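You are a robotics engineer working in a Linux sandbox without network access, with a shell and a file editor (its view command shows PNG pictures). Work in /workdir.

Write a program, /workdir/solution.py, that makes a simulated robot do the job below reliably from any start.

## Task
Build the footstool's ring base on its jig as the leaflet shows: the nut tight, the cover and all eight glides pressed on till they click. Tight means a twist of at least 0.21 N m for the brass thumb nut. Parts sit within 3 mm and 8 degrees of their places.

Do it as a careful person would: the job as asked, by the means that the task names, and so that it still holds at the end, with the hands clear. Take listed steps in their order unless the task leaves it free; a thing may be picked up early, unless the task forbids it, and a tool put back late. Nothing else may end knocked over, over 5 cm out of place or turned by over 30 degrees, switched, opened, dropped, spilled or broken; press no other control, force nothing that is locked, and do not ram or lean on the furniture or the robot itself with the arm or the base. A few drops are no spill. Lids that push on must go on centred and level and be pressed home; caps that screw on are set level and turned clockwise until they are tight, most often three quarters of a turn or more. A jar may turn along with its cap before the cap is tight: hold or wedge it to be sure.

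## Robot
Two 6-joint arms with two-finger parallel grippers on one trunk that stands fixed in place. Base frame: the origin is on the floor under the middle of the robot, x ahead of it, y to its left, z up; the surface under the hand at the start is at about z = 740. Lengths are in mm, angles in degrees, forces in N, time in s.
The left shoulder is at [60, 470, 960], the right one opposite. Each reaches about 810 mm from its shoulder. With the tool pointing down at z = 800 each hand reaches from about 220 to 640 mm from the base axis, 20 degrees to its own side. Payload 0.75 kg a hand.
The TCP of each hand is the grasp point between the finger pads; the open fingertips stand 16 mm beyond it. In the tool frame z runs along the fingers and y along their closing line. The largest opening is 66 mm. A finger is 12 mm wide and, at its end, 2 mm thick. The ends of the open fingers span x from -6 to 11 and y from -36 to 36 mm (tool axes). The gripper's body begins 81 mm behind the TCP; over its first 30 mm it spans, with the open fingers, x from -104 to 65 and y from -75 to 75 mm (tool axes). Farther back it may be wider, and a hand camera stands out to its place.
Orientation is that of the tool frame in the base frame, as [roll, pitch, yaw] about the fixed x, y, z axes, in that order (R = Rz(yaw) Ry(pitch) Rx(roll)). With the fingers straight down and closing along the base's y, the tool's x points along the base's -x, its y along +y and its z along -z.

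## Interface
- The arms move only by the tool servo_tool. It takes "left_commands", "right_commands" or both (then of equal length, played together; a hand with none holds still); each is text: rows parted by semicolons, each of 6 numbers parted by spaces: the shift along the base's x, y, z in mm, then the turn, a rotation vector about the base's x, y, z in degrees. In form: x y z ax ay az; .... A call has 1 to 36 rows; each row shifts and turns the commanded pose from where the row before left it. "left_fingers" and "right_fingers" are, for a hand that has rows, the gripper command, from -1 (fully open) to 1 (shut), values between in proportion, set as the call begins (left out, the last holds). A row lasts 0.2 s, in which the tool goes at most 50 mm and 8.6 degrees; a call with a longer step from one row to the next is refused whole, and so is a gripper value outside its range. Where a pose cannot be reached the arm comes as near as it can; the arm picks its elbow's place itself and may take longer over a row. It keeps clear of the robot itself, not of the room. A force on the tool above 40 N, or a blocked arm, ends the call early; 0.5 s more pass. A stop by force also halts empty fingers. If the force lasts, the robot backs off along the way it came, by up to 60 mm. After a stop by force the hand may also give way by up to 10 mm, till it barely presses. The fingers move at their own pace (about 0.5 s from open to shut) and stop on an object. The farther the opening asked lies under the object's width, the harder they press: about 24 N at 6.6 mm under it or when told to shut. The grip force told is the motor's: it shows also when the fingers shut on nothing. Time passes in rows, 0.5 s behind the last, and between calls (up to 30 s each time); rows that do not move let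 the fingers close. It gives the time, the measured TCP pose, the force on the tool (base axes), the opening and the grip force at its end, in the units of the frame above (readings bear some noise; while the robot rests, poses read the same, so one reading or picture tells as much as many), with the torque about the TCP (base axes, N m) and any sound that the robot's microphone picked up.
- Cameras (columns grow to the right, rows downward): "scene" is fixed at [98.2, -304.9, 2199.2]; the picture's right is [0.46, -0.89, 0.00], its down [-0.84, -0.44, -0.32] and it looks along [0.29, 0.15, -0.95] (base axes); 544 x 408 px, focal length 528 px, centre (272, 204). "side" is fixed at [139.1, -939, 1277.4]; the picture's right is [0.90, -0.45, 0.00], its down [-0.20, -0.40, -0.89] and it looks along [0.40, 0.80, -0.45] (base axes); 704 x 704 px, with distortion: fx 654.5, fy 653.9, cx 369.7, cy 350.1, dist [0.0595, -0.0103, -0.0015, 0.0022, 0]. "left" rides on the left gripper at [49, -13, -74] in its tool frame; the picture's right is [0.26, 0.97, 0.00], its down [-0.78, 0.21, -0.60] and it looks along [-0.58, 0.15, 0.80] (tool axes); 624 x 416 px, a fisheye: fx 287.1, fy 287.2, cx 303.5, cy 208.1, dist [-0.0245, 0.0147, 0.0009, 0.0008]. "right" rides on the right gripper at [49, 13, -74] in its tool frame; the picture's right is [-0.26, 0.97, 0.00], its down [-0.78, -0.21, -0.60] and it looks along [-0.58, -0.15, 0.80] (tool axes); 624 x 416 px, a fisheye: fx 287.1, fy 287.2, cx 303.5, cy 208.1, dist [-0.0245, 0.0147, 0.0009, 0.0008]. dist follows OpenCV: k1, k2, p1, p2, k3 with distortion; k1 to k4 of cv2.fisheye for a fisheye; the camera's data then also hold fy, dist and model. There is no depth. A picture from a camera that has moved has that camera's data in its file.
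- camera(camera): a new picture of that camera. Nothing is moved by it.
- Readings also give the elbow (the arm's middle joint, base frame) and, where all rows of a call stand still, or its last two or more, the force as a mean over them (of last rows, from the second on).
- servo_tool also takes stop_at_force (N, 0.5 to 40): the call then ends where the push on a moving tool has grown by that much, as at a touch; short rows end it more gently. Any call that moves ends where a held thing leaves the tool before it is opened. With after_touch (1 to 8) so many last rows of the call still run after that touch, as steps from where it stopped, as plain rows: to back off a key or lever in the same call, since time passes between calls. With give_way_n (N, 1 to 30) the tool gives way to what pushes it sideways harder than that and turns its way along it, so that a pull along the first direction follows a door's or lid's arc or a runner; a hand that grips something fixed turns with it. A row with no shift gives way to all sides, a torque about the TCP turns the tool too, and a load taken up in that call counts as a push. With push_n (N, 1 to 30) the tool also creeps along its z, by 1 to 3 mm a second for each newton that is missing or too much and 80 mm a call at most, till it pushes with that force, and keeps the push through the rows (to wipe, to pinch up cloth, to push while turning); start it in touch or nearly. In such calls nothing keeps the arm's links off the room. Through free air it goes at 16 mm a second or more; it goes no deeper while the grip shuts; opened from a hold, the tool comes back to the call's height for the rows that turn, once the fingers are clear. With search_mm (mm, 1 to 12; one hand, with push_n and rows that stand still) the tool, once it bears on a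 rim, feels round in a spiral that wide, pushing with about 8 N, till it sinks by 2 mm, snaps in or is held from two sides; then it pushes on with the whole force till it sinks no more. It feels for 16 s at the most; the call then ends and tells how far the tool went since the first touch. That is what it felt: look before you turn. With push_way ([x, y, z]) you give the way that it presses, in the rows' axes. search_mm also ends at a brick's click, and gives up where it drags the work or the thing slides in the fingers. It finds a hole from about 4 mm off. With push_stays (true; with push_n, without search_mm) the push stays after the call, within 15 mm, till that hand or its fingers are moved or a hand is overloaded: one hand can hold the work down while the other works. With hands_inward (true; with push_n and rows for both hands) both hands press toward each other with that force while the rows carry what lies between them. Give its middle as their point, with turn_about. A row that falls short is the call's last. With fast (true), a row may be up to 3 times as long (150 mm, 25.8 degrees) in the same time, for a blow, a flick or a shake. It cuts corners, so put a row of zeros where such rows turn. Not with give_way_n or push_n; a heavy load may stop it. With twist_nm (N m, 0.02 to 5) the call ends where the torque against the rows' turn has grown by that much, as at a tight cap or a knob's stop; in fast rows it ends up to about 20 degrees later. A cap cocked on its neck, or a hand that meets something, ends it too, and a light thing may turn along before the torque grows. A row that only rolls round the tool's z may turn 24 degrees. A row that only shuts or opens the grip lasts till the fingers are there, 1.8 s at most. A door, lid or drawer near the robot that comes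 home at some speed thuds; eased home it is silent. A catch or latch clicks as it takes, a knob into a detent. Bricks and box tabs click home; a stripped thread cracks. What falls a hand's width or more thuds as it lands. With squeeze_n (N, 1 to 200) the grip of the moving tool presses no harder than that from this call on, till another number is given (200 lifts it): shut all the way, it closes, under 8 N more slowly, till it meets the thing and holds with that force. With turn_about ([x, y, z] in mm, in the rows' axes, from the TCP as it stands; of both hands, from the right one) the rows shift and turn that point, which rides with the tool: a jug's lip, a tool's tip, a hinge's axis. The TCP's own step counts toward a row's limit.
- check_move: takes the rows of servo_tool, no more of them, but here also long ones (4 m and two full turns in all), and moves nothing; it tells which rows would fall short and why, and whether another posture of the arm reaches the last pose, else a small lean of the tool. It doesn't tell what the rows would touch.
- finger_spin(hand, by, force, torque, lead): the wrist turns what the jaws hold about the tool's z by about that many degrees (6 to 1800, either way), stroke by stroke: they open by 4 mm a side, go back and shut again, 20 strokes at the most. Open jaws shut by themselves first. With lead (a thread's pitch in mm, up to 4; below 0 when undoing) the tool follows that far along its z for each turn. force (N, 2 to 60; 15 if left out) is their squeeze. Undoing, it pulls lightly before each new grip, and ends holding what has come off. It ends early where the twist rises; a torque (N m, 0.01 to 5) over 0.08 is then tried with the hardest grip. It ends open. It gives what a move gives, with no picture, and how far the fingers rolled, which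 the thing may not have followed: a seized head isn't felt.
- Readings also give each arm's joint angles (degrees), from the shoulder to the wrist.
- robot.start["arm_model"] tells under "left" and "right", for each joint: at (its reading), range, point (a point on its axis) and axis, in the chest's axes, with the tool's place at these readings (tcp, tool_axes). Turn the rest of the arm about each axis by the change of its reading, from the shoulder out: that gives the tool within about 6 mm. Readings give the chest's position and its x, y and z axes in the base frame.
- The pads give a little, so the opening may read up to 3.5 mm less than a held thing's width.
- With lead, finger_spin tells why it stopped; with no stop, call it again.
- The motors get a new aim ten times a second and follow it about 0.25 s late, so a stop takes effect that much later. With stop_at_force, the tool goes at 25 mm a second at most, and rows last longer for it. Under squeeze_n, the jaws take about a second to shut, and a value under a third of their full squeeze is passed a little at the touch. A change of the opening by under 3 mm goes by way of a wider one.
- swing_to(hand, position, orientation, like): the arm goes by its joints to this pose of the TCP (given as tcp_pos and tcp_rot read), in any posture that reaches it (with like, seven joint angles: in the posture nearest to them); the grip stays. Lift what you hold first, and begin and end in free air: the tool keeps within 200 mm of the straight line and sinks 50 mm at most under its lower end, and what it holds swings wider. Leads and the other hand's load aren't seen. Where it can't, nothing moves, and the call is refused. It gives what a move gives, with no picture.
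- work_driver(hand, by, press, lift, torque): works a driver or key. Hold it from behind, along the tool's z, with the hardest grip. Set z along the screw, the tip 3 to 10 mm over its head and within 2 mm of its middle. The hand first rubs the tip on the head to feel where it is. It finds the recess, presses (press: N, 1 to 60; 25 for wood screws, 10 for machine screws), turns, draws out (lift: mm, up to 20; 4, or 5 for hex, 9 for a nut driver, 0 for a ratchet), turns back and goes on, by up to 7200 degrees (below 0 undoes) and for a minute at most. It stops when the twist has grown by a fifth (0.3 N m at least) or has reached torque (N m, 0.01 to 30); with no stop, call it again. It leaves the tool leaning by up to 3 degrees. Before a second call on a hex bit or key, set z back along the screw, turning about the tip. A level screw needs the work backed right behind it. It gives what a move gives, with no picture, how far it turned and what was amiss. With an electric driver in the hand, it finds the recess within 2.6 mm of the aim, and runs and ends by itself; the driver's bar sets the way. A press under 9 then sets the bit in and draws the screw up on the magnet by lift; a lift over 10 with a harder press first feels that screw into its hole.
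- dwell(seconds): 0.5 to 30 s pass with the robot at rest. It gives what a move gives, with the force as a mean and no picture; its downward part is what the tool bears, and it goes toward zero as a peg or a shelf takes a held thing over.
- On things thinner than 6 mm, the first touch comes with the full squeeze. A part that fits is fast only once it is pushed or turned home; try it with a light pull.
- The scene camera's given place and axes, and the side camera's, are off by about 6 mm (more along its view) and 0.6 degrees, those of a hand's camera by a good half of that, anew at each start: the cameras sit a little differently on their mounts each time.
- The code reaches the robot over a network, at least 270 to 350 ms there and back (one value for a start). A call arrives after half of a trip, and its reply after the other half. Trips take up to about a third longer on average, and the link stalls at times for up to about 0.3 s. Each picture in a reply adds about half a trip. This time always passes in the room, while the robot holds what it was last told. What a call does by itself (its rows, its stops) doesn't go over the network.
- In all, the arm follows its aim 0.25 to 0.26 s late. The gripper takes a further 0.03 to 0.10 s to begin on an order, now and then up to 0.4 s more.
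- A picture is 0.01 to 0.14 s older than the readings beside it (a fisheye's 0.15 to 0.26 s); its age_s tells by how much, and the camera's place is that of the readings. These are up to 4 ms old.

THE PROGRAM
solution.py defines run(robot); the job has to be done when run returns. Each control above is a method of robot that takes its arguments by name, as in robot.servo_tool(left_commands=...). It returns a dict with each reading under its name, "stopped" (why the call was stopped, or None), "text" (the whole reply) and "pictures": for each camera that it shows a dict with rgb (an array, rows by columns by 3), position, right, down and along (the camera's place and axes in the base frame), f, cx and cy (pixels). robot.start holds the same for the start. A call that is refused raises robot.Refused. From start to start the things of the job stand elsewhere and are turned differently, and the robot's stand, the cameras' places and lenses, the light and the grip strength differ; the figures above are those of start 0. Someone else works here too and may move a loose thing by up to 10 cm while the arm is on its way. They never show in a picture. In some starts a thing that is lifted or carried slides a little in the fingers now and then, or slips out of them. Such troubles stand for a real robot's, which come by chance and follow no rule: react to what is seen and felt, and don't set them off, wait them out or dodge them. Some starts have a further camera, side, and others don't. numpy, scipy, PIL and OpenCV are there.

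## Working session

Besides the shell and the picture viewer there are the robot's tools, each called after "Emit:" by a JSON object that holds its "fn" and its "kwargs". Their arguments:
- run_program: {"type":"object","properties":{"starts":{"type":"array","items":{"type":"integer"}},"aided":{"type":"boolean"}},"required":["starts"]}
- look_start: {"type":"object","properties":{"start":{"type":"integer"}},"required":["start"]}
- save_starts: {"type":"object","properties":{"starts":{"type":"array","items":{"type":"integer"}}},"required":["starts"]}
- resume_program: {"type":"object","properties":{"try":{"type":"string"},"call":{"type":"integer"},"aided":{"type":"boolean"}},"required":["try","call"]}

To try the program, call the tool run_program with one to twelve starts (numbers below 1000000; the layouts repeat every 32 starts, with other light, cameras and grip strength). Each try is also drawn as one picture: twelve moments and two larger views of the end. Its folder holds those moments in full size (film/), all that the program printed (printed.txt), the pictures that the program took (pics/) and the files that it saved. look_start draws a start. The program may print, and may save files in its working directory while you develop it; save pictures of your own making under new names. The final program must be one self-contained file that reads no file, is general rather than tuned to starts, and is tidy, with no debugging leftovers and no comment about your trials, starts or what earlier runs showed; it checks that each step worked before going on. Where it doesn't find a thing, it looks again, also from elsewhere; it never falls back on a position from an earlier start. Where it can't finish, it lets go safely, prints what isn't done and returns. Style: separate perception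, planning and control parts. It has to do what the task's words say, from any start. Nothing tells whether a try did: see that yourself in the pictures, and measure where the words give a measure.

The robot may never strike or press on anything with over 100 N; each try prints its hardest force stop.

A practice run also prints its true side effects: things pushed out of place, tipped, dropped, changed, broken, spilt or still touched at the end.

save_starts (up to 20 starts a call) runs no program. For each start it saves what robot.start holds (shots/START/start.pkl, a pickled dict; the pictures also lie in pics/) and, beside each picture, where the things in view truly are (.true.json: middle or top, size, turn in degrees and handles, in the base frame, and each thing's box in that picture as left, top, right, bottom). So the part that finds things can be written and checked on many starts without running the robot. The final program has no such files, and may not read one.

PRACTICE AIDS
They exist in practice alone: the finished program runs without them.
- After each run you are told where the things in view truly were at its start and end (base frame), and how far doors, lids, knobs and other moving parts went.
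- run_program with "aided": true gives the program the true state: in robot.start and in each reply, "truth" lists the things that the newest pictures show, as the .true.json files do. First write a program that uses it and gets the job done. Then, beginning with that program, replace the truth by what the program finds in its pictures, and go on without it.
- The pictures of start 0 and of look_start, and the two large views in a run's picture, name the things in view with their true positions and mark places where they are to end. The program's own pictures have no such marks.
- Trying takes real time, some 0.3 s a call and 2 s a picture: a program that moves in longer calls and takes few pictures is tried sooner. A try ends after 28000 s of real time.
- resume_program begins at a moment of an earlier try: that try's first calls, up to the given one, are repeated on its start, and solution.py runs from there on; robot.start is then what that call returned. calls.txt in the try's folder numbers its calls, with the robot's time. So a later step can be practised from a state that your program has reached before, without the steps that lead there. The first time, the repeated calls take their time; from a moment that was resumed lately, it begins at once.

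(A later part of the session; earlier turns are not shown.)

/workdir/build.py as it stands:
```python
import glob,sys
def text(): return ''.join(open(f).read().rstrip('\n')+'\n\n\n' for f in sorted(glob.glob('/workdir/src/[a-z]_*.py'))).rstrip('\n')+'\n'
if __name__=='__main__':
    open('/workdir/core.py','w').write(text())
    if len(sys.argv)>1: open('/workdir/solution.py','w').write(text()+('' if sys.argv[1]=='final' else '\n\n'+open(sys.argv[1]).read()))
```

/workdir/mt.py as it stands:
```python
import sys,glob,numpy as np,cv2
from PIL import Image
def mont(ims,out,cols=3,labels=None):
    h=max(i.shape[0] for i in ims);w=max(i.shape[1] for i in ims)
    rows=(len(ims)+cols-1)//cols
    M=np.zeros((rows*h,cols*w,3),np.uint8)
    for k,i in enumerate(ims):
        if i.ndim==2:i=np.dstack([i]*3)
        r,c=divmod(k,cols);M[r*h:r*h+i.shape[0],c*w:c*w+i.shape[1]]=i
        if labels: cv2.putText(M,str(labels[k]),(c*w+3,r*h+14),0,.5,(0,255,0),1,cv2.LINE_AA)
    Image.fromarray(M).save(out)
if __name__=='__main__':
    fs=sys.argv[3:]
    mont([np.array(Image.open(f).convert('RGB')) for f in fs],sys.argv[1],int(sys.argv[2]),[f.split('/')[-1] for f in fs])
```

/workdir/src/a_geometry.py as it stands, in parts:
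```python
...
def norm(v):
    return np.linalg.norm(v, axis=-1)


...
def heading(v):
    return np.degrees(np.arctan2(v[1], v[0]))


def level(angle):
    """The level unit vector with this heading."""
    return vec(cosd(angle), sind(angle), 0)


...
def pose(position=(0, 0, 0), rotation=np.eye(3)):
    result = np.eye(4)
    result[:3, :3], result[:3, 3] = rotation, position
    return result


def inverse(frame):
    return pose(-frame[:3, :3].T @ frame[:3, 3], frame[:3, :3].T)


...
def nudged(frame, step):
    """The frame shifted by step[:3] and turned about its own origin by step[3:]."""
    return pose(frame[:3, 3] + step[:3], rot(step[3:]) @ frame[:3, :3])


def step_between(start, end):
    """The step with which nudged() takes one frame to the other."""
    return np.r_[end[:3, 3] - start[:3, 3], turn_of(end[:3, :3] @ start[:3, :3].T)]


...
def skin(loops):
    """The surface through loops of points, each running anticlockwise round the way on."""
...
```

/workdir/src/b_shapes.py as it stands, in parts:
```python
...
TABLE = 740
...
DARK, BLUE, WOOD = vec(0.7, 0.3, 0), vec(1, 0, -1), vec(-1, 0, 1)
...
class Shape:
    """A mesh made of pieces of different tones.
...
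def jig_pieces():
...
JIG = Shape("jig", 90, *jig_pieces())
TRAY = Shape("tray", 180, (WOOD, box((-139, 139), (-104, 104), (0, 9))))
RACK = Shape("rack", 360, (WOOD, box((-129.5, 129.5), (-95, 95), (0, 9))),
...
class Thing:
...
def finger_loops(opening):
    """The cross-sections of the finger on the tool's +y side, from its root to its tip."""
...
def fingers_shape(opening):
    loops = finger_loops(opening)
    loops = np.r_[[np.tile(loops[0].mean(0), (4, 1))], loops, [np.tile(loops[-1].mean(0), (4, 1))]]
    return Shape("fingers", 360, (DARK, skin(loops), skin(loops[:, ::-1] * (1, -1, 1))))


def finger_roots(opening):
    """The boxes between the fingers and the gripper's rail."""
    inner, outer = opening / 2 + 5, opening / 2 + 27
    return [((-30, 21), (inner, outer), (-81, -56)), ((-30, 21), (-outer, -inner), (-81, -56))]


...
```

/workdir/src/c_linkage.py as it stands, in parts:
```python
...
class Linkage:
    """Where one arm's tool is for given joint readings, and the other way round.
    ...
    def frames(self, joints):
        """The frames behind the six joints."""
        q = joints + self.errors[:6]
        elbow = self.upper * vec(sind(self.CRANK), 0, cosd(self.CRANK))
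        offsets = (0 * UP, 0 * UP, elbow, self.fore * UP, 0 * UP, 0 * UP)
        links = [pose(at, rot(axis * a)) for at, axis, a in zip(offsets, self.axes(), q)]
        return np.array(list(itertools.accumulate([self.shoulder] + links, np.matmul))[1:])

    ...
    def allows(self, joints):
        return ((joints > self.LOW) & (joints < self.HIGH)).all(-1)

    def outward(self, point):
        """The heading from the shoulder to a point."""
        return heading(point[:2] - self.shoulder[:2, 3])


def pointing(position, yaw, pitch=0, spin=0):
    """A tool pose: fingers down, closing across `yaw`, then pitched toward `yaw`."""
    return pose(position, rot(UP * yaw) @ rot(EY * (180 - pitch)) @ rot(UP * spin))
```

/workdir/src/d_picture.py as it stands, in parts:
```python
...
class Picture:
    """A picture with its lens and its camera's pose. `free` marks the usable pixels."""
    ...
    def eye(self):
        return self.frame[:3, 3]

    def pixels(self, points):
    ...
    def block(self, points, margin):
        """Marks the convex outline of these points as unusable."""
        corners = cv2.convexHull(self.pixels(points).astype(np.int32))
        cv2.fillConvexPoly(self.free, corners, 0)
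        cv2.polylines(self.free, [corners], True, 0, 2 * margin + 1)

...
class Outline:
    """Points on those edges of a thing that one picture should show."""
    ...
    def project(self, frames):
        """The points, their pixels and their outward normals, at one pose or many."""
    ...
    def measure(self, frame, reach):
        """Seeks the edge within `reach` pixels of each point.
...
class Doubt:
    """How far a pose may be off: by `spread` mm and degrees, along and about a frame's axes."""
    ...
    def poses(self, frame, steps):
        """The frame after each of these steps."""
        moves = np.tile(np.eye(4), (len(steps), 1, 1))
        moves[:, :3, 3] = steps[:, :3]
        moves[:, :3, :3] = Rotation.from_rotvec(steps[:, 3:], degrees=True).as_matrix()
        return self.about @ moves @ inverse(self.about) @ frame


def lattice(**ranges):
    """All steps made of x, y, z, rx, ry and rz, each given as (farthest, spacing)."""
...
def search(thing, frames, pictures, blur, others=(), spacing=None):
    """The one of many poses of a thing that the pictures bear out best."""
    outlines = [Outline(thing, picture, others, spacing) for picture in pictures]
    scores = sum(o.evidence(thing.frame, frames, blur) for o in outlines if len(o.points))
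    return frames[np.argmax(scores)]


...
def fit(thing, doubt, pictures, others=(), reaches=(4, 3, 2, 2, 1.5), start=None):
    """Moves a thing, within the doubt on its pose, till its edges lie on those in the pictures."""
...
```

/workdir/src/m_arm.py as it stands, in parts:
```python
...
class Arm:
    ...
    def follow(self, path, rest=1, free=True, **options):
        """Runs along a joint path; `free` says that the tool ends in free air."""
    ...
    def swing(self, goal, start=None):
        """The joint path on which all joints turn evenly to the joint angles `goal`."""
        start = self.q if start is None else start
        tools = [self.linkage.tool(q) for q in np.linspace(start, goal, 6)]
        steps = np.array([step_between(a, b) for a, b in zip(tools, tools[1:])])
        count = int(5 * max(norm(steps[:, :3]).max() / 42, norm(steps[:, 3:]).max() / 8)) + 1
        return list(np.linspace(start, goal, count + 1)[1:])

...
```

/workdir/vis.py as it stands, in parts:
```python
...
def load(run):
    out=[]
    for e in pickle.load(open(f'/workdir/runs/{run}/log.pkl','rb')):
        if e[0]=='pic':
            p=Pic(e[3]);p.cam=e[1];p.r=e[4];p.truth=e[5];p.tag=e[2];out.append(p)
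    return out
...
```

```bash
cd /workdir; python3 - <<'E'
s=open('src/d_picture.py').read()
s=s.replace('''    """The one of many poses of a thing that the pictures bear out best."""''','''    """The one of many poses of a thing that the pictures bear out best, and its score."""''')
s=s.replace("return frames[np.argmax(scores)]\n","return frames[np.argmax(scores)], np.max(scores)\n")
open('src/d_picture.py','w').write(s)
s=open('src/b_shapes.py').read()
s=s.replace('''    return Shape("fingers", 360, (DARK, skin(loops), skin(loops[:, ::-1] * (1, -1, 1))))''','''    shape = Shape("fingers", 360, (DARK, skin(loops), skin(loops[:, ::-1] * (1, -1, 1))))
    shape.mesh.sharp[:] = False
    return shape''')
s=s.replace('''TRAY = Shape''','''RING = Shape("ring", 0, jig_pieces()[0][:2])
TRAY = Shape''')
open('src/b_shapes.py','w').write(s)
E
cat > src/e_calibration.py <<'E'
# ======================================================================================
# Perception: the cameras' mounts, the arms' errors and the fixtures
# ======================================================================================

@dataclass
class Shot:
    """A hand camera's picture, with the arm's readings when it was taken."""
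    side: str
    joints: np.ndarray
    opening: float
    picture: Picture

    def block_roots(self, mount, margin):
        self.picture.frame = mount
        for corners in finger_roots(self.opening):
            self.picture.block(np.array(list(itertools.product(*corners))), margin)

    def develop(self, mount, linkage):
        """The picture with the fingers blocked out and the camera in its true place."""
        self.block_roots(mount, 4)
        for mirror in (1, -1):
            self.picture.block(finger_loops(self.opening).reshape(-1, 3) * (1, mirror, 1), 3)
        self.picture.frame = linkage.tool(self.joints) @ mount
        return self.picture


def find_mount(shots):
    """The pose of a hand's camera in the tool frame, from how it sees the open fingers."""
    told = inverse(Linkage(shots[0].side).tool(shots[0].joints)) @ shots[0].picture.frame
    for shot in shots:
        shot.block_roots(told, 16)
    pictures = [shot.picture for shot in shots]
    fingers = Thing(fingers_shape(np.median([shot.opening for shot in shots])), np.eye(4))
    doubt = Doubt(told, 2.5, 2.5, 2.5, 0.3, 0.3, 0.3)
    guesses = doubt.poses(fingers.frame, lattice(x=(8, 1), y=(8, 1), z=(6, 2)))
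    start, _ = search(fingers, guesses, pictures[:3], 2.5)
    return inverse(fit(fingers, doubt, pictures, start=start).frame) @ told


def on_table(frame, shift, turn):
    """The doubt on a thing that stands on something level."""
    return Doubt(pose(frame[:3, 3]), shift, shift, 0.01, 0.01, 0.01, turn)


def search_table(shape, near, pictures, farthest, spacing, yaws, blur, others=()):
    """The pose on the table, around a place, that the pictures bear out best."""
    found = []
    for yaw in yaws:
        thing = Thing(shape, pose(vec(*near[:2], TABLE), rot(UP * yaw)))
        steps = lattice(x=(farthest, spacing), y=(farthest, spacing))
        guesses = on_table(thing.frame, 1, 1).poses(thing.frame, steps)
        found.append(search(thing, guesses, pictures, blur, others))
    return max(found, key=lambda pair: pair[1])[0]


def find_jig(pictures):
    """Roughly where the jig stands, from pictures that overlook the bench."""
    ring = search_table(RING, vec(520, 0), pictures, 380, 6, [0], 1.5)
    return search_table(JIG, ring[:3, 3], pictures, 6, 3, range(-45, 45, 2), 1.2)


def find_fixture(shape, near, pictures, others):
    """Where the tray or the rack stands, or None."""
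    pictures = sorted(pictures, key=lambda picture: norm(picture.eye - near))[:4]
    frame = search_table(shape, near, pictures, 120, 8, range(-12, 13, 6), 3.5, others)
    found = fit(Thing(shape, frame), on_table(frame, 10, 5), pictures, others, (8, 6, 4, 3, 2, 2))
    return Thing(shape, found.frame) if found.share > 0.3 else None


def sight_jig(picture, jig, farthest, others=()):
    """Fits the jig in a picture whose camera may be turned by up to `farthest` degrees."""
    thing = Thing(JIG, jig)
    doubt = Doubt(picture.frame, *np.repeat([3 * farthest, farthest / 2], 3))
    steps = lattice(rx=(farthest, 0.9), ry=(farthest, 0.9), rz=(farthest / 2, 2.5))
    start, _ = search(thing, doubt.poses(jig, steps), [picture], 3, others, 0.04)
    return fit(thing, doubt, [picture], others, (12, 10, 8, 6, 5, 4, 3, 2, 2, 1.5), start)


class Calibration:
    """Finds the errors of both arms, and the jig's pose, from how their cameras see the jig."""

    SIDES = ("left", "right")
    UNMODELLED = np.repeat([0.3, 0.08], 3)

    def __init__(self, mounts, jig):
        self.mounts, self.rough_jig = mounts, jig
        self.spread = np.r_[Linkage.SPREAD, Linkage.SPREAD, 20, 20, 2]
        self.state, self.sightings = np.zeros(len(self.spread)), []
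        self.linkages, self.jig = self.unpack(self.state)

    def unpack(self, state):
        values = state * self.spread
        linkages = {side: Linkage(side, errors)
                    for side, errors in zip(self.SIDES, np.split(values[:-3], 2))}
        x, y, yaw = values[-3:]
        return linkages, nudged(self.rough_jig, vec(x, y, 0, 0, 0, yaw))

    def misfits(self, state):
        linkages, jig = self.unpack(state)
        rows = [state]
        for shot, seen, weight in self.sightings:
            camera = linkages[shot.side].tool(shot.joints) @ self.mounts[shot.side]
            rows.append(weight @ step_between(np.eye(4), inverse(camera) @ jig @ inverse(seen)))
        return np.concatenate(rows)

    def add(self, shot, farthest):
        picture = shot.develop(self.mounts[shot.side], self.linkages[shot.side])
        found = sight_jig(picture, self.jig, farthest)
        if found.share < 0.55 or found.count < 100:
            return False
        scatter = np.linalg.inv(found.information + 1e-4 * np.eye(6))
        weight = np.linalg.inv(np.linalg.cholesky(scatter + np.diag(self.UNMODELLED ** 2)))
        self.sightings.append((shot, inverse(picture.frame) @ found.frame, weight))
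        self.state = least_squares(self.misfits, self.state, loss="soft_l1", f_scale=2.5,
                                   ftol=1e-4, max_nfev=12).x
        self.linkages, self.jig = self.unpack(self.state)
        return True

    def learn(self, shots):
        """Takes in all shots. Tells whether each arm has seen the jig often enough."""
        missed = [shot for shot in shots if not self.add(shot, 10 if self.count(shot.side) < 2 else 4)]
        for shot in missed:
            self.add(shot, 2)
        return min(map(self.count, self.SIDES)) >= 4

    def count(self, side):
        return sum(shot.side == side for shot, _, _ in self.sightings)
E
cat > src/h_views.py <<'E'
# ======================================================================================
# Planning: where to look from
# ======================================================================================

PARKED = vec(0, -8, 112, 0, 76, 0)
SIGHT_LINE = vec(49, 0, -74), vec(-0.33, 0, 0.944)  # through the clear part of a hand's picture

# Each view: the point looked at (ahead of the jig's middle and toward the arm's own side),
# the camera's distance from it, and the tool's pitch, sideways lean and spin.
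SURVEY = [(-140, 400, 330, 0, 12, 0), (40, 430, 380, 0, 18, 20), (190, 380, 350, 15, 12, 25),
          (150, 220, 370, 10, 0, -10), (0, 260, 320, 0, -10, 35), (-160, 220, 340, -12, 0, 0),
          (-170, 10, 360, 0, 10, -35), (-30, 50, 400, 22, -12, 0), (-60, 110, 330, 0, 20, 60)]


def view_joints(linkage, point, distance, pitch=0, lean=0, spin=0):
    """Joint angles from which the hand's camera sees a point, pitched more if need be."""
    yaw = linkage.outward(point)
    for more in (0, 8, 16, 24, 32, 40, 48, -10, -20):
        turn = rot(level(yaw) * lean * linkage.sign)
        turn = turn @ pointing(point, yaw, pitch + more, -spin * linkage.sign)[:3, :3]
        slant = max(-(turn @ SIGHT_LINE[1])[2] / SIGHT_LINE[1][2], 0.6)
        tool = pose(point, turn) @ pose(-SIGHT_LINE[0] - distance / slant * SIGHT_LINE[1])
        joints = linkage.joints(tool)
        if linkage.allows(joints) and joints[4] > 25 and joints[2] > 35:
            return joints
    return None
E
cat > d_survey.py <<'E'
import pickle
def run(robot):
    data={'start':robot.start,'shots':[]}
    arms={s:Arm(robot,s) for s in('left','right')}
    for a in arms.values():a.follow(a.swing(PARKED),opening=66)
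    r=robot.camera(camera='scene');data['scene']=r
    jig=find_jig([Picture(r['pictures']['scene'])]);print(jig[:2,3].round(),heading(jig[:3,0]).round(),end=' ')
    for a in arms.values():
        for x,y,*v in SURVEY:
            q=view_joints(a.linkage,jig[:3,3]+vec(x,-y*a.linkage.sign,10),*v)
            if q is None:print('none',x,y);continue
            if not a.follow(a.swing(q)):print('stop',a.reply['text'][-300:])
            r=robot.camera(camera=a.side);data['shots'].append((a.side,a.q,a.width,r['pictures'][a.side],r.get('truth')))
        a.follow(a.swing(PARKED));print(a.slack.round(2),end=' ')
    pickle.dump(data,open('survey.pkl','wb'))
E
python3 build.py d_survey.py; cat > t.py <<'E'
from core import *
import pickle,json,time
np.set_printoptions(precision=1,suppress=True,linewidth=200)
t=time.time()
for s in range(32):
    r=pickle.load(open(f'shots/{s}/start.pkl','rb'))
    j=find_jig([Picture(r['pictures']['scene'])])
    import glob
    d=[t for f in glob.glob(f'shots/{s}/pics/*.true.json') for t in json.load(open(f))['things'] if t['name']=='clamp disc']
    print(s,j[:2,3]-(np.array(d[0]['centre'][:2])+(-83,355)),round(heading(j[:3,0])),end='; ')
print(time.time()-t)
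for J in((464,174),(564,-26),(464,24)):
  for h in('left','right'):
    K=Linkage(h);o=[]
    for x,y,*v in SURVEY:
        q=view_joints(K,vec(*J,750)+vec(x,-y*K.sign,0),*v);o.append(None if q is None else K.tool(q)[:3,3].round().astype(int).tolist())
    print(J,h,o)
print(K.tool(PARKED)[:3,3])
E
python3 t.py
```

```text
0 [4. 2.] 3; 1 [-11. -23.] 9; 2 [ 5. -2.] -1; 3 [20. -8.] -3; 4 [-6.  3.] -1; 5 [8. 4.] 1; 6 [0. 1.] -1; 7 [-3. 21.] 1; 8 [-4.  5.] -1; 9 [-4. -8.] -1; 10 [ 8. 15.] -1; 11 [4. 6.] 1; 12 [ 3. -1.] 1; 13 [-12. -18.] 1; 14 [-12.  -1.] -1; 15 [-15. 114.] -17; 16 [-1. 10.] 1; 17 [-4.  1.] -1; 18 [-10.   8.] 1; 19 [-7. -5.] 1; 20 [ 1. -1.] 1; 21 [  2. -14.] 1; 22 [-15.   5.] -1; 23 [3. 3.] -1; 24 [-1.  7.] 1; 25 [  2. -23.] 1; 26 [12.  6.] -1; 27 [ 2. 13.] 1; 28 [-10.  -9.] -1; 29 [ 9. -6.] 1; 30 [-10. -11.] -1; 31 [-12.  -3.] 1; 27.088512420654297
(464, 174) left [[247, 598, 989], [388, 702, 1044], [480, 628, 1026], [480, 398, 1035], [419, 430, 974], [296, 396, 988], [264, 231, 1012], [174, 312, 1078], [448, 451, 1006]]
(464, 174) right [[313, -306, 989], [485, -406, 1044], [546, -361, 1026], [450, -151, 1044], [426, -111, 974], [300, -53, 988], [243, 25, 1026], [233, -64, 1078], [484, -153, 1016]]
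(564, -26) left [[377, 439, 989], [537, 540, 1044], [611, 477, 1026], [528, 254, 1044], [520, 246, 974], [397, 199, 988], [368, 33, 1012], [293, 155, 1078], [553, 272, 1010]]
(564, -26) right [[368, -484, 989], [524, -585, 1044], [602, -518, 1026], [583, -276, 1035], [519, -294, 974], [397, -251, 988], [366, -84, 1012], [285, -192, 1078], [540, -327, 1010]]
(464, 24) left [[271, 485, 989], [426, 584, 1044], [504, 519, 1026], [485, 281, 1035], [420, 296, 974], [298, 250, 988], [274, 86, 1012], [201, 219, 1078], [492, 283, 1006]]
(464, 24) right [[282, -445, 989], [440, -544, 1044], [513, -482, 1026], [488, -242, 1035], [421, -252, 974], [298, -202, 988], [276, -39, 1012], [209, -184, 1078], [502, -229, 1006]]
[ 368.8 -470.   993.2]
```

Emit:
{"fn": "run_program", "kwargs": {"starts": [0,1,2,4,7,8,15,18,19,26], "aided": true}}

```text
start 0: the program ran to its end; ended at 63 s after 41 calls; force stops 0; side effects: none; picture: runs/019_start0/film.png
truly, at the start (base frame, mm): stool leg middle [711.0, 298.0, 749.0], turned 95.0 degrees; stool leg middle [471.0, 313.0, 762.0], turned -55.0 degrees; stool leg middle [558.0, 263.0, 782.0], turned -87.0 degrees; stool leg middle [660.0, 164.0, 750.0], turned 178.0 degrees; stool hub middle [707.0, -270.0, 781.0], turned -152.0 degrees; clamp disc middle [647.0, -381.0, 759.0], turned -90.0 degrees; brass thumb nut middle [545.0, -368.0, 755.0], turned 25.0 degrees; hub cover middle [487.0, -495.0, 750.0], turned -126.0 degrees; ring glide middle [384.0, -247.0, 747.0], turned -72.0 degrees; ring glide middle [435.0, -267.0, 756.0], turned 116.0 degrees; ring glide middle [778.0, -456.0, 747.0], turned 23.0 degrees; ring glide middle [524.0, -210.0, 751.0], turned -173.0 degrees; ring glide middle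 [393.0, -312.0, 747.0], turned 101.0 degrees; ring glide middle [616.0, -457.0, 747.0], turned -66.0 degrees; ring glide middle [390.0, -426.0, 747.0], turned 51.0 degrees; ring glide middle [576.0, -230.0, 756.0], turned 104.0 degrees
truly, at the end (base frame, mm): stool leg middle [711.0, 298.0, 749.0], turned 95.0 degrees; stool leg middle [471.0, 313.0, 762.0], turned -55.0 degrees; stool leg middle [558.0, 263.0, 782.0], turned -87.0 degrees; stool leg middle [660.0, 164.0, 750.0], turned 178.0 degrees; stool hub middle [707.0, -270.0, 781.0], turned -152.0 degrees; clamp disc middle [647.0, -381.0, 759.0], turned -90.0 degrees; brass thumb nut middle [545.0, -368.0, 755.0], turned 25.0 degrees; hub cover middle [487.0, -495.0, 750.0], turned -126.0 degrees; ring glide middle [384.0, -247.0, 747.0], turned -72.0 degrees; ring glide middle [435.0, -267.0, 756.0], turned 116.0 degrees; ring glide middle [778.0, -456.0, 747.0], turned 23.0 degrees; ring glide middle [524.0, -210.0, 751.0], turned -173.0 degrees; ring glide middle [393.0, -312.0, 747.0], turned 101.0 degrees; ring glide middle [616.0, -457.0, 747.0], turned -66.0 degrees; ring glide middle [390.0, -426.0, 747.0], turned 51.0 degrees; ring glide middle [576.0, -230.0, 756.0], turned 104.0 degrees
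[568. -21.] 1.0 [0.3  0.46 0.5  0.06 0.14 0.09] [0.15 0.47 0.53 0.09 0.14 0.09]

start 1: the program ran to its end; ended at 62 s after 41 calls; force stops 0; side effects: none; picture: runs/019_start1/film.png
truly, at the start (base frame, mm): stool leg middle [401.0, 366.0, 753.0], turned 45.0 degrees; stool leg middle [512.0, 400.0, 782.0], turned -117.0 degrees; stool leg middle [697.0, 393.0, 749.0], turned -65.0 degrees; stool leg middle [620.0, 380.0, 782.0], turned -90.0 degrees; stool hub middle [449.0, -404.0, 774.0], turned 10.0 degrees; clamp disc middle [647.0, -281.0, 759.0], turned -90.0 degrees; brass thumb nut middle [606.0, -123.0, 754.0], turned -147.0 degrees; hub cover middle [738.0, -222.0, 750.0], turned -97.0 degrees; ring glide middle [667.0, -367.0, 747.0], turned -53.0 degrees; ring glide middle [384.0, -135.0, 747.0], turned -47.0 degrees; ring glide middle [384.0, -260.0, 747.0], turned 6.0 degrees; ring glide middle [451.0, -273.0, 756.0], turned 123.0 degrees; ring glide middle [362.0, 115.0, 747.0], turned -80.0 degrees; ring glide middle [366.0, -220.0, 747.0], turned -171.0 degrees; ring glide middle [577.0, -420.0, 747.0], turned -66.0 degrees; ring glide middle [472.0, -209.0, 756.0], turned -103.0 degrees
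truly, at the end (base frame, mm): stool leg middle [401.0, 366.0, 753.0], turned 45.0 degrees; stool leg middle [512.0, 400.0, 782.0], turned -117.0 degrees; stool leg middle [697.0, 393.0, 749.0], turned -65.0 degrees; stool leg middle [620.0, 380.0, 782.0], turned -90.0 degrees; stool hub middle [449.0, -404.0, 774.0], turned 10.0 degrees; clamp disc middle [647.0, -281.0, 759.0], turned -90.0 degrees; brass thumb nut middle [606.0, -123.0, 754.0], turned -147.0 degrees; hub cover middle [738.0, -222.0, 750.0], turned -97.0 degrees; ring glide middle [667.0, -367.0, 747.0], turned -53.0 degrees; ring glide middle [384.0, -135.0, 747.0], turned -47.0 degrees; ring glide middle [384.0, -260.0, 747.0], turned 6.0 degrees; ring glide middle [451.0, -273.0, 756.0], turned 123.0 degrees; ring glide middle [362.0, 115.0, 747.0], turned -80.0 degrees; ring glide middle [366.0, -220.0, 747.0], turned -171.0 degrees; ring glide middle [577.0, -420.0, 747.0], turned -66.0 degrees; ring glide middle [472.0, -209.0, 756.0], turned -103.0 degrees
[550.  54.] -9.0 [0.17 0.51 0.5  0.09 0.14 0.09] [0.17 0.67 0.56 0.09 0.17 0.09]

start 2: the program ran to its end; ended at 63 s after 41 calls; force stops 0; side effects: none; picture: runs/019_start2/film.png
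truly, at the start (base frame, mm): stool leg middle [601.0, 407.0, 752.0], turned 133.0 degrees; stool leg middle [299.0, 388.0, 752.0], turned -26.0 degrees; stool leg middle [465.0, 471.0, 753.0], turned -96.0 degrees; stool hub middle [476.0, -185.0, 783.0], turned -115.0 degrees; clamp disc middle [547.0, -281.0, 759.0], turned -90.0 degrees; brass thumb nut middle [280.0, -267.0, 746.0], turned -81.0 degrees; hub cover middle [452.0, -261.0, 759.0], turned -15.0 degrees; ring glide middle [269.0, 75.0, 747.0], turned -11.0 degrees; ring glide middle [298.0, -358.0, 747.0], turned -103.0 degrees; ring glide middle [484.0, -366.0, 747.0], turned 101.0 degrees; ring glide middle [650.0, -162.0, 747.0], turned 75.0 degrees; ring glide middle [470.0, -428.0, 747.0], turned 12.0 degrees; ring glide middle [288.0, -127.0, 747.0], turned 104.0 degrees; ring glide middle [381.0, -375.0, 747.0], turned -29.0 degrees; ring glide middle [400.0, -191.0, 756.0], turned 55.0 degrees; ring jig middle [464.0, 74.0, 796.0], turned -90.0 degrees
truly, at the end (base frame, mm): stool leg middle [601.0, 407.0, 752.0], turned 133.0 degrees; stool leg middle [299.0, 388.0, 752.0], turned -26.0 degrees; stool leg middle [465.0, 471.0, 753.0], turned -96.0 degrees; stool leg middle [455.0, 355.0, 758.0], turned -177.0 degrees; stool hub middle [476.0, -185.0, 783.0], turned -115.0 degrees; clamp disc middle [547.0, -281.0, 759.0], turned -90.0 degrees; brass thumb nut middle [280.0, -267.0, 746.0], turned -81.0 degrees; hub cover middle [452.0, -261.0, 759.0], turned -15.0 degrees; ring glide middle [269.0, 75.0, 747.0], turned -11.0 degrees; ring glide middle [298.0, -358.0, 747.0], turned -103.0 degrees; ring glide middle [484.0, -366.0, 747.0], turned 101.0 degrees; ring glide middle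 [650.0, -162.0, 747.0], turned 75.0 degrees; ring glide middle [470.0, -428.0, 747.0], turned 12.0 degrees; ring glide middle [288.0, -127.0, 747.0], turned 104.0 degrees; ring glide middle [381.0, -375.0, 747.0], turned -29.0 degrees; ring glide middle [400.0, -191.0, 756.0], turned 55.0 degrees
[469.  72.] -1.0 [0.19 0.51 0.59 0.05 0.14 0.14] [0.14 0.54 0.45 0.09 0.14 0.09]

start 4: the program ran to its end; ended at 62 s after 41 calls; force stops 0; side effects: none; picture: runs/019_start4/film.png
truly, at the start (base frame, mm): stool leg middle [336.0, 283.0, 749.0], turned -97.0 degrees; stool leg middle [658.0, 345.0, 754.0], turned -5.0 degrees; stool leg middle [513.0, 324.0, 782.0], turned -91.0 degrees; stool leg middle [607.0, 236.0, 755.0], turned -140.0 degrees; stool hub middle [631.0, -193.0, 783.0], turned 123.0 degrees; clamp disc middle [597.0, -331.0, 759.0], turned -90.0 degrees; brass thumb nut middle [542.0, -258.0, 755.0], turned -136.0 degrees; hub cover middle [750.0, -240.0, 750.0], turned 11.0 degrees; ring glide middle [400.0, -326.0, 756.0], turned 110.0 degrees; ring glide middle [742.0, -366.0, 747.0], turned 104.0 degrees; ring glide middle [383.0, -255.0, 756.0], turned -172.0 degrees; ring glide middle [556.0, -153.0, 752.0], turned -152.0 degrees; ring glide middle [525.0, -448.0, 747.0], turned -170.0 degrees; ring glide middle [473.0, -438.0, 747.0], turned -175.0 degrees; ring glide middle [396.0, -434.0, 747.0], turned -95.0 degrees; ring glide middle [338.0, -240.0, 747.0], turned -73.0 degrees
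truly, at the end (base frame, mm): stool leg middle [336.0, 283.0, 749.0], turned -97.0 degrees; stool leg middle [658.0, 345.0, 754.0], turned -5.0 degrees; stool leg middle [513.0, 324.0, 782.0], turned -91.0 degrees; stool leg middle [607.0, 236.0, 755.0], turned -140.0 degrees; stool hub middle [631.0, -193.0, 783.0], turned 123.0 degrees; clamp disc middle [597.0, -331.0, 759.0], turned -90.0 degrees; brass thumb nut middle [542.0, -258.0, 755.0], turned -136.0 degrees; hub cover middle [750.0, -240.0, 750.0], turned 11.0 degrees; ring glide middle [400.0, -326.0, 756.0], turned 110.0 degrees; ring glide middle [742.0, -366.0, 747.0], turned 104.0 degrees; ring glide middle [383.0, -255.0, 756.0], turned -172.0 degrees; ring glide middle [556.0, -153.0, 752.0], turned -152.0 degrees; ring glide middle [525.0, -448.0, 747.0], turned -170.0 degrees; ring glide middle [473.0, -438.0, 747.0], turned -175.0 degrees; ring glide middle [396.0, -434.0, 747.0], turned -95.0 degrees; ring glide middle [338.0, -240.0, 747.0], turned -73.0 degrees
[508.  27.] -1.0 [0.29 0.5  0.5  0.09 0.14 0.09] [0.15 0.44 0.42 0.09 0.14 0.09]

start 7: the program ran to its end; ended at 62 s after 41 calls; force stops 0; side effects: none; picture: runs/019_start7/film.png
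truly, at the start (base frame, mm): stool leg middle [349.0, 367.0, 754.0], turned -51.0 degrees; stool leg middle [457.0, 331.0, 782.0], turned -93.0 degrees; stool leg middle [517.0, 328.0, 782.0], turned -93.0 degrees; stool leg middle [656.0, 375.0, 755.0], turned 23.0 degrees; stool hub middle [791.0, -322.0, 774.0], turned 164.0 degrees; clamp disc middle [597.0, -331.0, 759.0], turned -90.0 degrees; brass thumb nut middle [433.0, -344.0, 755.0], turned 74.0 degrees; hub cover middle [655.0, -424.0, 750.0], turned 100.0 degrees; ring glide middle [608.0, -161.0, 751.0], turned -1.0 degrees; ring glide middle [515.0, -218.0, 756.0], turned -133.0 degrees; ring glide middle [317.0, -264.0, 747.0], turned -134.0 degrees; ring glide middle [300.0, -62.0, 747.0], turned 84.0 degrees; ring glide middle [530.0, -453.0, 747.0], turned -165.0 degrees; ring glide middle [327.0, -373.0, 747.0], turned -68.0 degrees; ring glide middle [386.0, -433.0, 747.0], turned -110.0 degrees; ring glide middle [711.0, -290.0, 747.0], turned 1.0 degrees
truly, at the end (base frame, mm): stool leg middle [349.0, 367.0, 754.0], turned -51.0 degrees; stool leg middle [457.0, 331.0, 782.0], turned -93.0 degrees; stool leg middle [517.0, 328.0, 782.0], turned -93.0 degrees; stool leg middle [656.0, 375.0, 755.0], turned 23.0 degrees; stool hub middle [791.0, -322.0, 774.0], turned 164.0 degrees; clamp disc middle [597.0, -331.0, 759.0], turned -90.0 degrees; brass thumb nut middle [433.0, -344.0, 755.0], turned 74.0 degrees; hub cover middle [655.0, -424.0, 750.0], turned 100.0 degrees; ring glide middle [608.0, -161.0, 751.0], turned -1.0 degrees; ring glide middle [515.0, -218.0, 756.0], turned -133.0 degrees; ring glide middle [317.0, -264.0, 747.0], turned -134.0 degrees; ring glide middle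 [300.0, -62.0, 747.0], turned 84.0 degrees; ring glide middle [530.0, -453.0, 747.0], turned -165.0 degrees; ring glide middle [327.0, -373.0, 747.0], turned -68.0 degrees; ring glide middle [386.0, -433.0, 747.0], turned -110.0 degrees; ring glide middle [711.0, -290.0, 747.0], turned 1.0 degrees
[511.  45.] 1.0 [0.3  0.47 0.44 0.06 0.14 0.09] [0.13 0.44 0.36 0.09 0.14 0.09]

start 8: the program ran to its end; ended at 65 s after 41 calls; force stops 0; side effects: none; picture: runs/019_start8/film.png
truly, at the start (base frame, mm): stool leg middle [262.0, 473.0, 752.0], turned -90.0 degrees; stool leg middle [387.0, 504.0, 753.0], turned -64.0 degrees; stool leg middle [469.0, 436.0, 782.0], turned -83.0 degrees; stool leg middle [572.0, 442.0, 755.0], turned -21.0 degrees; stool hub middle [547.0, -131.0, 783.0], turned -90.0 degrees; clamp disc middle [547.0, -231.0, 759.0], turned -90.0 degrees; brass thumb nut middle [302.0, -78.0, 752.0], turned 86.0 degrees; hub cover middle [378.0, -80.0, 759.0], turned 166.0 degrees; ring glide middle [371.0, -351.0, 747.0], turned 29.0 degrees; ring glide middle [276.0, -144.0, 747.0], turned 75.0 degrees; ring glide middle [274.0, -251.0, 747.0], turned -120.0 degrees; ring glide middle [369.0, -276.0, 756.0], turned -57.0 degrees; ring glide middle [563.0, -342.0, 747.0], turned 163.0 degrees; ring glide middle [375.0, -204.0, 756.0], turned -79.0 degrees; ring glide middle [631.0, -71.0, 747.0], turned 147.0 degrees; ring glide middle [619.0, -152.0, 747.0], turned -118.0 degrees
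truly, at the end (base frame, mm): stool leg middle [262.0, 473.0, 752.0], turned -90.0 degrees; stool leg middle [387.0, 504.0, 753.0], turned -64.0 degrees; stool leg middle [469.0, 436.0, 782.0], turned -83.0 degrees; stool leg middle [572.0, 442.0, 755.0], turned -21.0 degrees; stool hub middle [547.0, -131.0, 783.0], turned -90.0 degrees; clamp disc middle [547.0, -231.0, 759.0], turned -90.0 degrees; brass thumb nut middle [302.0, -78.0, 752.0], turned 86.0 degrees; hub cover middle [378.0, -80.0, 759.0], turned 166.0 degrees; ring glide middle [371.0, -351.0, 747.0], turned 29.0 degrees; ring glide middle [276.0, -144.0, 747.0], turned 75.0 degrees; ring glide middle [274.0, -251.0, 747.0], turned -120.0 degrees; ring glide middle [369.0, -276.0, 756.0], turned -57.0 degrees; ring glide middle [563.0, -342.0, 747.0], turned 163.0 degrees; ring glide middle [375.0, -204.0, 756.0], turned -79.0 degrees; ring glide middle [631.0, -71.0, 747.0], turned 147.0 degrees; ring glide middle [619.0, -152.0, 747.0], turned -118.0 degrees
[463. 129.] -1.0 [0.28 0.58 0.77 0.05 0.17 0.13] [0.13 0.55 0.71 0.09 0.3  0.09]

start 15: the program ran to its end; ended at 64 s after 41 calls; force stops 0; side effects: none; picture: runs/019_start15/film.png
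truly, at the start (base frame, mm): stool leg middle [413.0, 354.0, 782.0], turned -74.0 degrees; stool leg middle [636.0, 353.0, 749.0], turned -90.0 degrees; stool leg middle [525.0, 325.0, 782.0], turned -91.0 degrees; stool leg middle [585.0, 325.0, 782.0], turned -91.0 degrees; stool hub middle [770.0, -298.0, 774.0], turned 107.0 degrees; clamp disc middle [597.0, -331.0, 759.0], turned -90.0 degrees; brass thumb nut middle [475.0, -456.0, 746.0], turned 104.0 degrees; hub cover middle [563.0, -404.0, 755.0], turned 25.0 degrees; ring glide middle [479.0, -225.0, 756.0], turned 104.0 degrees; ring glide middle [317.0, -360.0, 747.0], turned -75.0 degrees; ring glide middle [606.0, -179.0, 756.0], turned 48.0 degrees; ring glide middle [453.0, -328.0, 756.0], turned 77.0 degrees; ring glide middle [404.0, -412.0, 747.0], turned 63.0 degrees; ring glide middle [317.0, -144.0, 747.0], turned 91.0 degrees; ring glide middle [499.0, -402.0, 747.0], turned -114.0 degrees; ring glide middle [557.0, -250.0, 756.0], turned 158.0 degrees
truly, at the end (base frame, mm): stool leg middle [413.0, 354.0, 782.0], turned -74.0 degrees; stool leg middle [636.0, 353.0, 749.0], turned -90.0 degrees; stool leg middle [525.0, 325.0, 782.0], turned -91.0 degrees; stool leg middle [585.0, 325.0, 782.0], turned -91.0 degrees; stool hub middle [770.0, -298.0, 774.0], turned 107.0 degrees; clamp disc middle [597.0, -331.0, 759.0], turned -90.0 degrees; brass thumb nut middle [475.0, -456.0, 746.0], turned 104.0 degrees; hub cover middle [563.0, -404.0, 755.0], turned 25.0 degrees; ring glide middle [479.0, -225.0, 756.0], turned 104.0 degrees; ring glide middle [317.0, -360.0, 747.0], turned -75.0 degrees; ring glide middle [606.0, -179.0, 756.0], turned 48.0 degrees; ring glide middle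 [453.0, -328.0, 756.0], turned 77.0 degrees; ring glide middle [404.0, -412.0, 747.0], turned 63.0 degrees; ring glide middle [317.0, -144.0, 747.0], turned 91.0 degrees; ring glide middle [499.0, -402.0, 747.0], turned -114.0 degrees; ring glide middle [557.0, -250.0, 756.0], turned 158.0 degrees
[523.  24.] 1.0 [0.19 0.48 0.48 0.06 0.14 0.09] [0.19 0.42 0.44 0.09 0.14 0.09]

start 18: the program ran to its end; ended at 66 s after 41 calls; force stops 0; side effects: none; picture: runs/019_start18/film.png
truly, at the start (base frame, mm): stool leg middle [307.0, 461.0, 755.0], turned 109.0 degrees; stool leg middle [409.0, 423.0, 782.0], turned -90.0 degrees; stool leg middle [466.0, 482.0, 759.0], turned 97.0 degrees; stool leg middle [591.0, 421.0, 749.0], turned -79.0 degrees; stool hub middle [538.0, -103.0, 783.0], turned -171.0 degrees; clamp disc middle [547.0, -231.0, 759.0], turned -90.0 degrees; brass thumb nut middle [484.0, -178.0, 755.0], turned -145.0 degrees; hub cover middle [318.0, -79.0, 757.0], turned -69.0 degrees; ring glide middle [439.0, -371.0, 747.0], turned 34.0 degrees; ring glide middle [544.0, -169.0, 756.0], turned 2.0 degrees; ring glide middle [268.0, 14.0, 747.0], turned -127.0 degrees; ring glide middle [266.0, -61.0, 747.0], turned 75.0 degrees; ring glide middle [292.0, -232.0, 747.0], turned 124.0 degrees; ring glide middle [301.0, -157.0, 752.0], turned -101.0 degrees; ring glide middle [310.0, -319.0, 747.0], turned -144.0 degrees; ring glide middle [425.0, -249.0, 756.0], turned -70.0 degrees
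truly, at the end (base frame, mm): stool leg middle [307.0, 461.0, 755.0], turned 109.0 degrees; stool leg middle [409.0, 423.0, 782.0], turned -90.0 degrees; stool leg middle [466.0, 482.0, 759.0], turned 97.0 degrees; stool leg middle [591.0, 421.0, 749.0], turned -79.0 degrees; stool hub middle [538.0, -103.0, 783.0], turned -171.0 degrees; clamp disc middle [547.0, -231.0, 759.0], turned -90.0 degrees; brass thumb nut middle [484.0, -178.0, 755.0], turned -145.0 degrees; hub cover middle [318.0, -79.0, 757.0], turned -69.0 degrees; ring glide middle [439.0, -371.0, 747.0], turned 34.0 degrees; ring glide middle [544.0, -169.0, 756.0], turned 2.0 degrees; ring glide middle [268.0, 14.0, 747.0], turned -127.0 degrees; ring glide middle [266.0, -61.0, 747.0], turned 75.0 degrees; ring glide middle [292.0, -232.0, 747.0], turned 124.0 degrees; ring glide middle [301.0, -157.0, 752.0], turned -101.0 degrees; ring glide middle [310.0, -319.0, 747.0], turned -144.0 degrees; ring glide middle [425.0, -249.0, 756.0], turned -70.0 degrees
[454. 132.] 1.0 [0.25 0.46 0.45 0.05 0.18 0.13] [0.2  0.56 0.39 0.09 0.14 0.09]

start 19: the program ran to its end; ended at 63 s after 41 calls; force stops 0; side effects: none; picture: runs/019_start19/film.png
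truly, at the start (base frame, mm): stool leg middle [331.0, 260.0, 750.0], turned 161.0 degrees; stool leg middle [402.0, 431.0, 759.0], turned 88.0 degrees; stool leg middle [490.0, 469.0, 753.0], turned -88.0 degrees; stool leg middle [602.0, 396.0, 752.0], turned 97.0 degrees; stool hub middle [462.0, -182.0, 783.0], turned -3.0 degrees; clamp disc middle [547.0, -281.0, 759.0], turned -90.0 degrees; brass thumb nut middle [689.0, -262.0, 746.0], turned -111.0 degrees; hub cover middle [489.0, -406.0, 750.0], turned -111.0 degrees; ring glide middle [266.0, -110.0, 747.0], turned -29.0 degrees; ring glide middle [280.0, -161.0, 747.0], turned 11.0 degrees; ring glide middle [626.0, -175.0, 747.0], turned 171.0 degrees; ring glide middle [653.0, -318.0, 747.0], turned -77.0 degrees; ring glide middle [629.0, -246.0, 747.0], turned -43.0 degrees; ring glide middle [325.0, -248.0, 756.0], turned -85.0 degrees; ring glide middle [562.0, -179.0, 756.0], turned 152.0 degrees; ring glide middle [359.0, -115.0, 747.0], turned -93.0 degrees
truly, at the end (base frame, mm): stool leg middle [331.0, 260.0, 750.0], turned 161.0 degrees; stool leg middle [402.0, 431.0, 759.0], turned 88.0 degrees; stool leg middle [490.0, 469.0, 753.0], turned -88.0 degrees; stool leg middle [602.0, 396.0, 752.0], turned 97.0 degrees; stool hub middle [462.0, -182.0, 783.0], turned -3.0 degrees; clamp disc middle [547.0, -281.0, 759.0], turned -90.0 degrees; brass thumb nut middle [689.0, -262.0, 746.0], turned -111.0 degrees; hub cover middle [489.0, -406.0, 750.0], turned -111.0 degrees; ring glide middle [266.0, -110.0, 747.0], turned -29.0 degrees; ring glide middle [280.0, -161.0, 747.0], turned 11.0 degrees; ring glide middle [626.0, -175.0, 747.0], turned 171.0 degrees; ring glide middle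 [653.0, -318.0, 747.0], turned -77.0 degrees; ring glide middle [629.0, -246.0, 747.0], turned -43.0 degrees; ring glide middle [325.0, -248.0, 756.0], turned -85.0 degrees; ring glide middle [562.0, -179.0, 756.0], turned 152.0 degrees; ring glide middle [359.0, -115.0, 747.0], turned -93.0 degrees
[457.  69.] 1.0 [0.23 0.41 0.46 0.05 0.14 0.09] [0.12 0.55 0.5  0.05 0.22 0.17]

start 26: the program ran to its end; ended at 65 s after 41 calls; force stops 0; side effects: none; picture: runs/019_start26/film.png
truly, at the start (base frame, mm): stool leg middle [428.0, 333.0, 782.0], turned -108.0 degrees; stool leg middle [623.0, 401.0, 757.0], turned -52.0 degrees; stool leg middle [519.0, 323.0, 782.0], turned -90.0 degrees; stool leg middle [672.0, 310.0, 752.0], turned 159.0 degrees; stool hub middle [657.0, -242.0, 780.0], turned 61.0 degrees; clamp disc middle [597.0, -331.0, 759.0], turned -90.0 degrees; brass thumb nut middle [461.0, -285.0, 755.0], turned -34.0 degrees; hub cover middle [362.0, -246.0, 759.0], turned -164.0 degrees; ring glide middle [592.0, -467.0, 747.0], turned 42.0 degrees; ring glide middle [442.0, -217.0, 756.0], turned 39.0 degrees; ring glide middle [335.0, -380.0, 747.0], turned -21.0 degrees; ring glide middle [437.0, -409.0, 747.0], turned -130.0 degrees; ring glide middle [673.0, -336.0, 747.0], turned 168.0 degrees; ring glide middle [532.0, -380.0, 756.0], turned 115.0 degrees; ring glide middle [384.0, -414.0, 747.0], turned 22.0 degrees; ring glide middle [657.0, -412.0, 747.0], turned 158.0 degrees
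truly, at the end (base frame, mm): stool leg middle [428.0, 333.0, 782.0], turned -108.0 degrees; stool leg middle [623.0, 401.0, 757.0], turned -52.0 degrees; stool leg middle [519.0, 323.0, 782.0], turned -90.0 degrees; stool leg middle [672.0, 310.0, 752.0], turned 159.0 degrees; stool hub middle [657.0, -242.0, 780.0], turned 61.0 degrees; clamp disc middle [597.0, -331.0, 759.0], turned -90.0 degrees; brass thumb nut middle [461.0, -285.0, 755.0], turned -34.0 degrees; hub cover middle [362.0, -246.0, 759.0], turned -164.0 degrees; ring glide middle [592.0, -467.0, 747.0], turned 42.0 degrees; ring glide middle [442.0, -217.0, 756.0], turned 39.0 degrees; ring glide middle [335.0, -380.0, 747.0], turned -21.0 degrees; ring glide middle [437.0, -409.0, 747.0], turned -130.0 degrees; ring glide middle [673.0, -336.0, 747.0], turned 168.0 degrees; ring glide middle [532.0, -380.0, 756.0], turned 115.0 degrees; ring glide middle [384.0, -414.0, 747.0], turned 22.0 degrees; ring glide middle [657.0, -412.0, 747.0], turned 158.0 degrees
[526.  30.] -1.0 [0.3  0.44 0.49 0.07 0.14 0.09] [0.15 0.49 0.5  0.09 0.14 0.13]
```

```bash
cd /workdir; ls -l --time-style=full-iso runs/019*/survey.pkl | awk '{print $7}' | cut -c1-8 | tr '\n' ' '; cat > dv.py <<'E'
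import sys,pickle,time,glob,json
sys.path.insert(0,'/workdir')
import build;open('/workdir/core.py','w').write(build.text())
from core import *
from mt import mont
np.set_printoptions(precision=1,suppress=True,linewidth=220)
NAMES={'stool leg':LEG,'stool hub':HUB,'clamp disc':DISC,'brass thumb nut':NUT,'hub cover':COVER,'ring glide':GLIDE}
def survey(s):
    d=pickle.load(open(sorted(glob.glob(f'/workdir/runs/*_start{s}/survey.pkl'))[-1],'rb'))
    shots=[Shot(h,q,w,Picture(p)) for h,q,w,p,t in d['shots']]
    T={}
    for *_,t in d['shots']:
        for x in t or []:
            if x['name'] in NAMES:T[(x['name'],tuple(x['centre']))]=x
    T=list(T.values());J=[vec(*t['centre'])+(-83,355,-19) for t in T if t['name']=='clamp disc'][0]
    return d,shots,T,J
def calibrated(s):
    d,shots,T,J=survey(s);mounts,errs,jig=pickle.load(open(f'/workdir/v/cal_{s}.pkl','rb'))
    return d,[x.develop(mounts[x.side],Linkage(x.side,errs[x.side])) for x in shots],T,J,jig
def show(p,things=(),box=None,k=1,gamma=.8,others=(),mask=False):
    im=p.rgb.copy()
    if mask:im[p.free==0]=im[p.free==0]//2+np.uint8([60,0,60])
    if box is None:box=(0,0,im.shape[1],im.shape[0])
    x0,y0,x1,y1=box;M=np.array([[k,0,(-x0+.5)*k-.5],[0,k,(-y0+.5)*k-.5]])
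    im=cv2.warpAffine(im,M,(int((x1-x0)*k),int((y1-y0)*k)),flags=cv2.INTER_CUBIC);im=(255*(im/255.)**gamma).astype(np.uint8)
    for t in things:
        o=Outline(t,p,[x for x in others if x is not t])
        if len(o.points)<2:continue
        _,_,off,cl=o.measure(t.frame,2);uv=o.project(t.frame)[1]
        for u,g in zip((uv-[x0,y0]+.5)*k-.5,(np.abs(off)<.8)&(cl>.2)):cv2.circle(im,tuple(np.round(u*8).astype(int)),6,(0,255,0) if g else (255,0,255),-1,cv2.LINE_AA,3)
    return im
def crop(p,t,size=240,things=None,**k):
    c=p.pixels(t.middle);r=max(1.35*t.shape.extent*p.focal[0]/norm(t.middle-p.eye),12)
    return show(p,[t] if things is None else things,(c[0]-r,c[1]-r,c[0]+r,c[1]+r),size/2/r,**k)
E
cat > t.py <<'E'
from dv import *
for s in map(int,sys.argv[1:]):
    t0=time.time();d,shots,T,J=survey(s)
    jig=find_jig([Picture(d['scene']['pictures']['scene'])])
    mounts={h:find_mount([x for x in shots if x.side==h]) for h in('left','right')};t1=time.time()
    C=Calibration(mounts,jig);ok=C.learn(shots);m=C.misfits(C.state)
    E=np.array([step_between(np.eye(4),inverse(C.linkages[x.side].tool(x.joints)@mounts[x.side])@C.jig@inverse(seen)) for x,seen,w in C.sightings])
    print(s,ok,''.join('x' if any(x is y[0] for y in C.sightings) else '.' for x in shots),C.jig[:3,3]-J,round(heading(C.jig[:3,0]),1),'chi',m[:41].std().round(2),m[41:].std().round(2),np.median(np.abs(E),0).round(2).tolist(),round(t1-t0,1),round(time.time()-t1,1))
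    pickle.dump((mounts,{h:k.errors for h,k in C.linkages.items()},C.jig),open(f'v/cal_{s}.pkl','wb'))
E
python3 t.py 0 1 2 4 7 8 15 18 19 26
```

```text
14:31:09 14:31:04 14:31:34 14:30:41 14:30:39 14:31:31 14:31:04 14:31:08 14:30:37 14:30:35 0 True .xxxxxxxxxxxxxxxxx [0.9 5.4 0. ] 0.5 chi 0.42 0.76 [0.34, 0.32, 0.32, 0.06, 0.05, 0.05] 1.6 5.9
1 True .xxxxxxxx..xxxxxxx [ 1.6 -2.3  0. ] -0.3 chi 0.84 0.9 [0.54, 0.27, 0.15, 0.07, 0.11, 0.04] 1.6 5.2
2 True .xxxxxxxx..xxxxxxx [ 1.7 -0.3  0. ] -0.3 chi 0.46 0.71 [0.38, 0.35, 0.39, 0.05, 0.06, 0.02] 1.4 5.3
4 True .x.xxxxxx.xxxxxxxx [-1.9 -2.6  0. ] -0.5 chi 0.51 0.75 [0.38, 0.34, 0.37, 0.07, 0.08, 0.06] 1.2 4.8
7 True xxxxxxxxx..xxxxxxx [-2.3  3.   0. ] 0.4 chi 0.59 1.59 [0.28, 0.32, 0.45, 0.08, 0.06, 0.03] 1.2 5.2
8 True xxxxxxxxxx.xxxxxxx [ 2.5 -2.1  0. ] -0.3 chi 0.51 0.61 [0.51, 0.17, 0.32, 0.04, 0.08, 0.04] 1.4 5.2
15 True .xxxxxxxx...xxxxxx [ 0.6 -0.3  0. ] -0.0 chi 0.68 0.68 [0.33, 0.51, 0.37, 0.07, 0.07, 0.05] 1.3 4.1
18 True xxxxxxxxxx.xxxxxxx [-0.8  3.3  0. ] 0.3 chi 0.4 0.81 [0.5, 0.26, 0.4, 0.04, 0.06, 0.05] 1.2 5.2
19 True .xxxxxxxx...xxxxxx [-1.6 -1.   0. ] -0.0 chi 0.37 1.08 [0.33, 0.27, 0.26, 0.06, 0.09, 0.05] 1.3 3.8
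26 True .x.xxxxxx.xxxxxxxx [ 8.7 -2.8  0. ] -0.3 chi 0.59 0.75 [0.24, 0.34, 0.34, 0.06, 0.07, 0.03] 1.0 4.3
```

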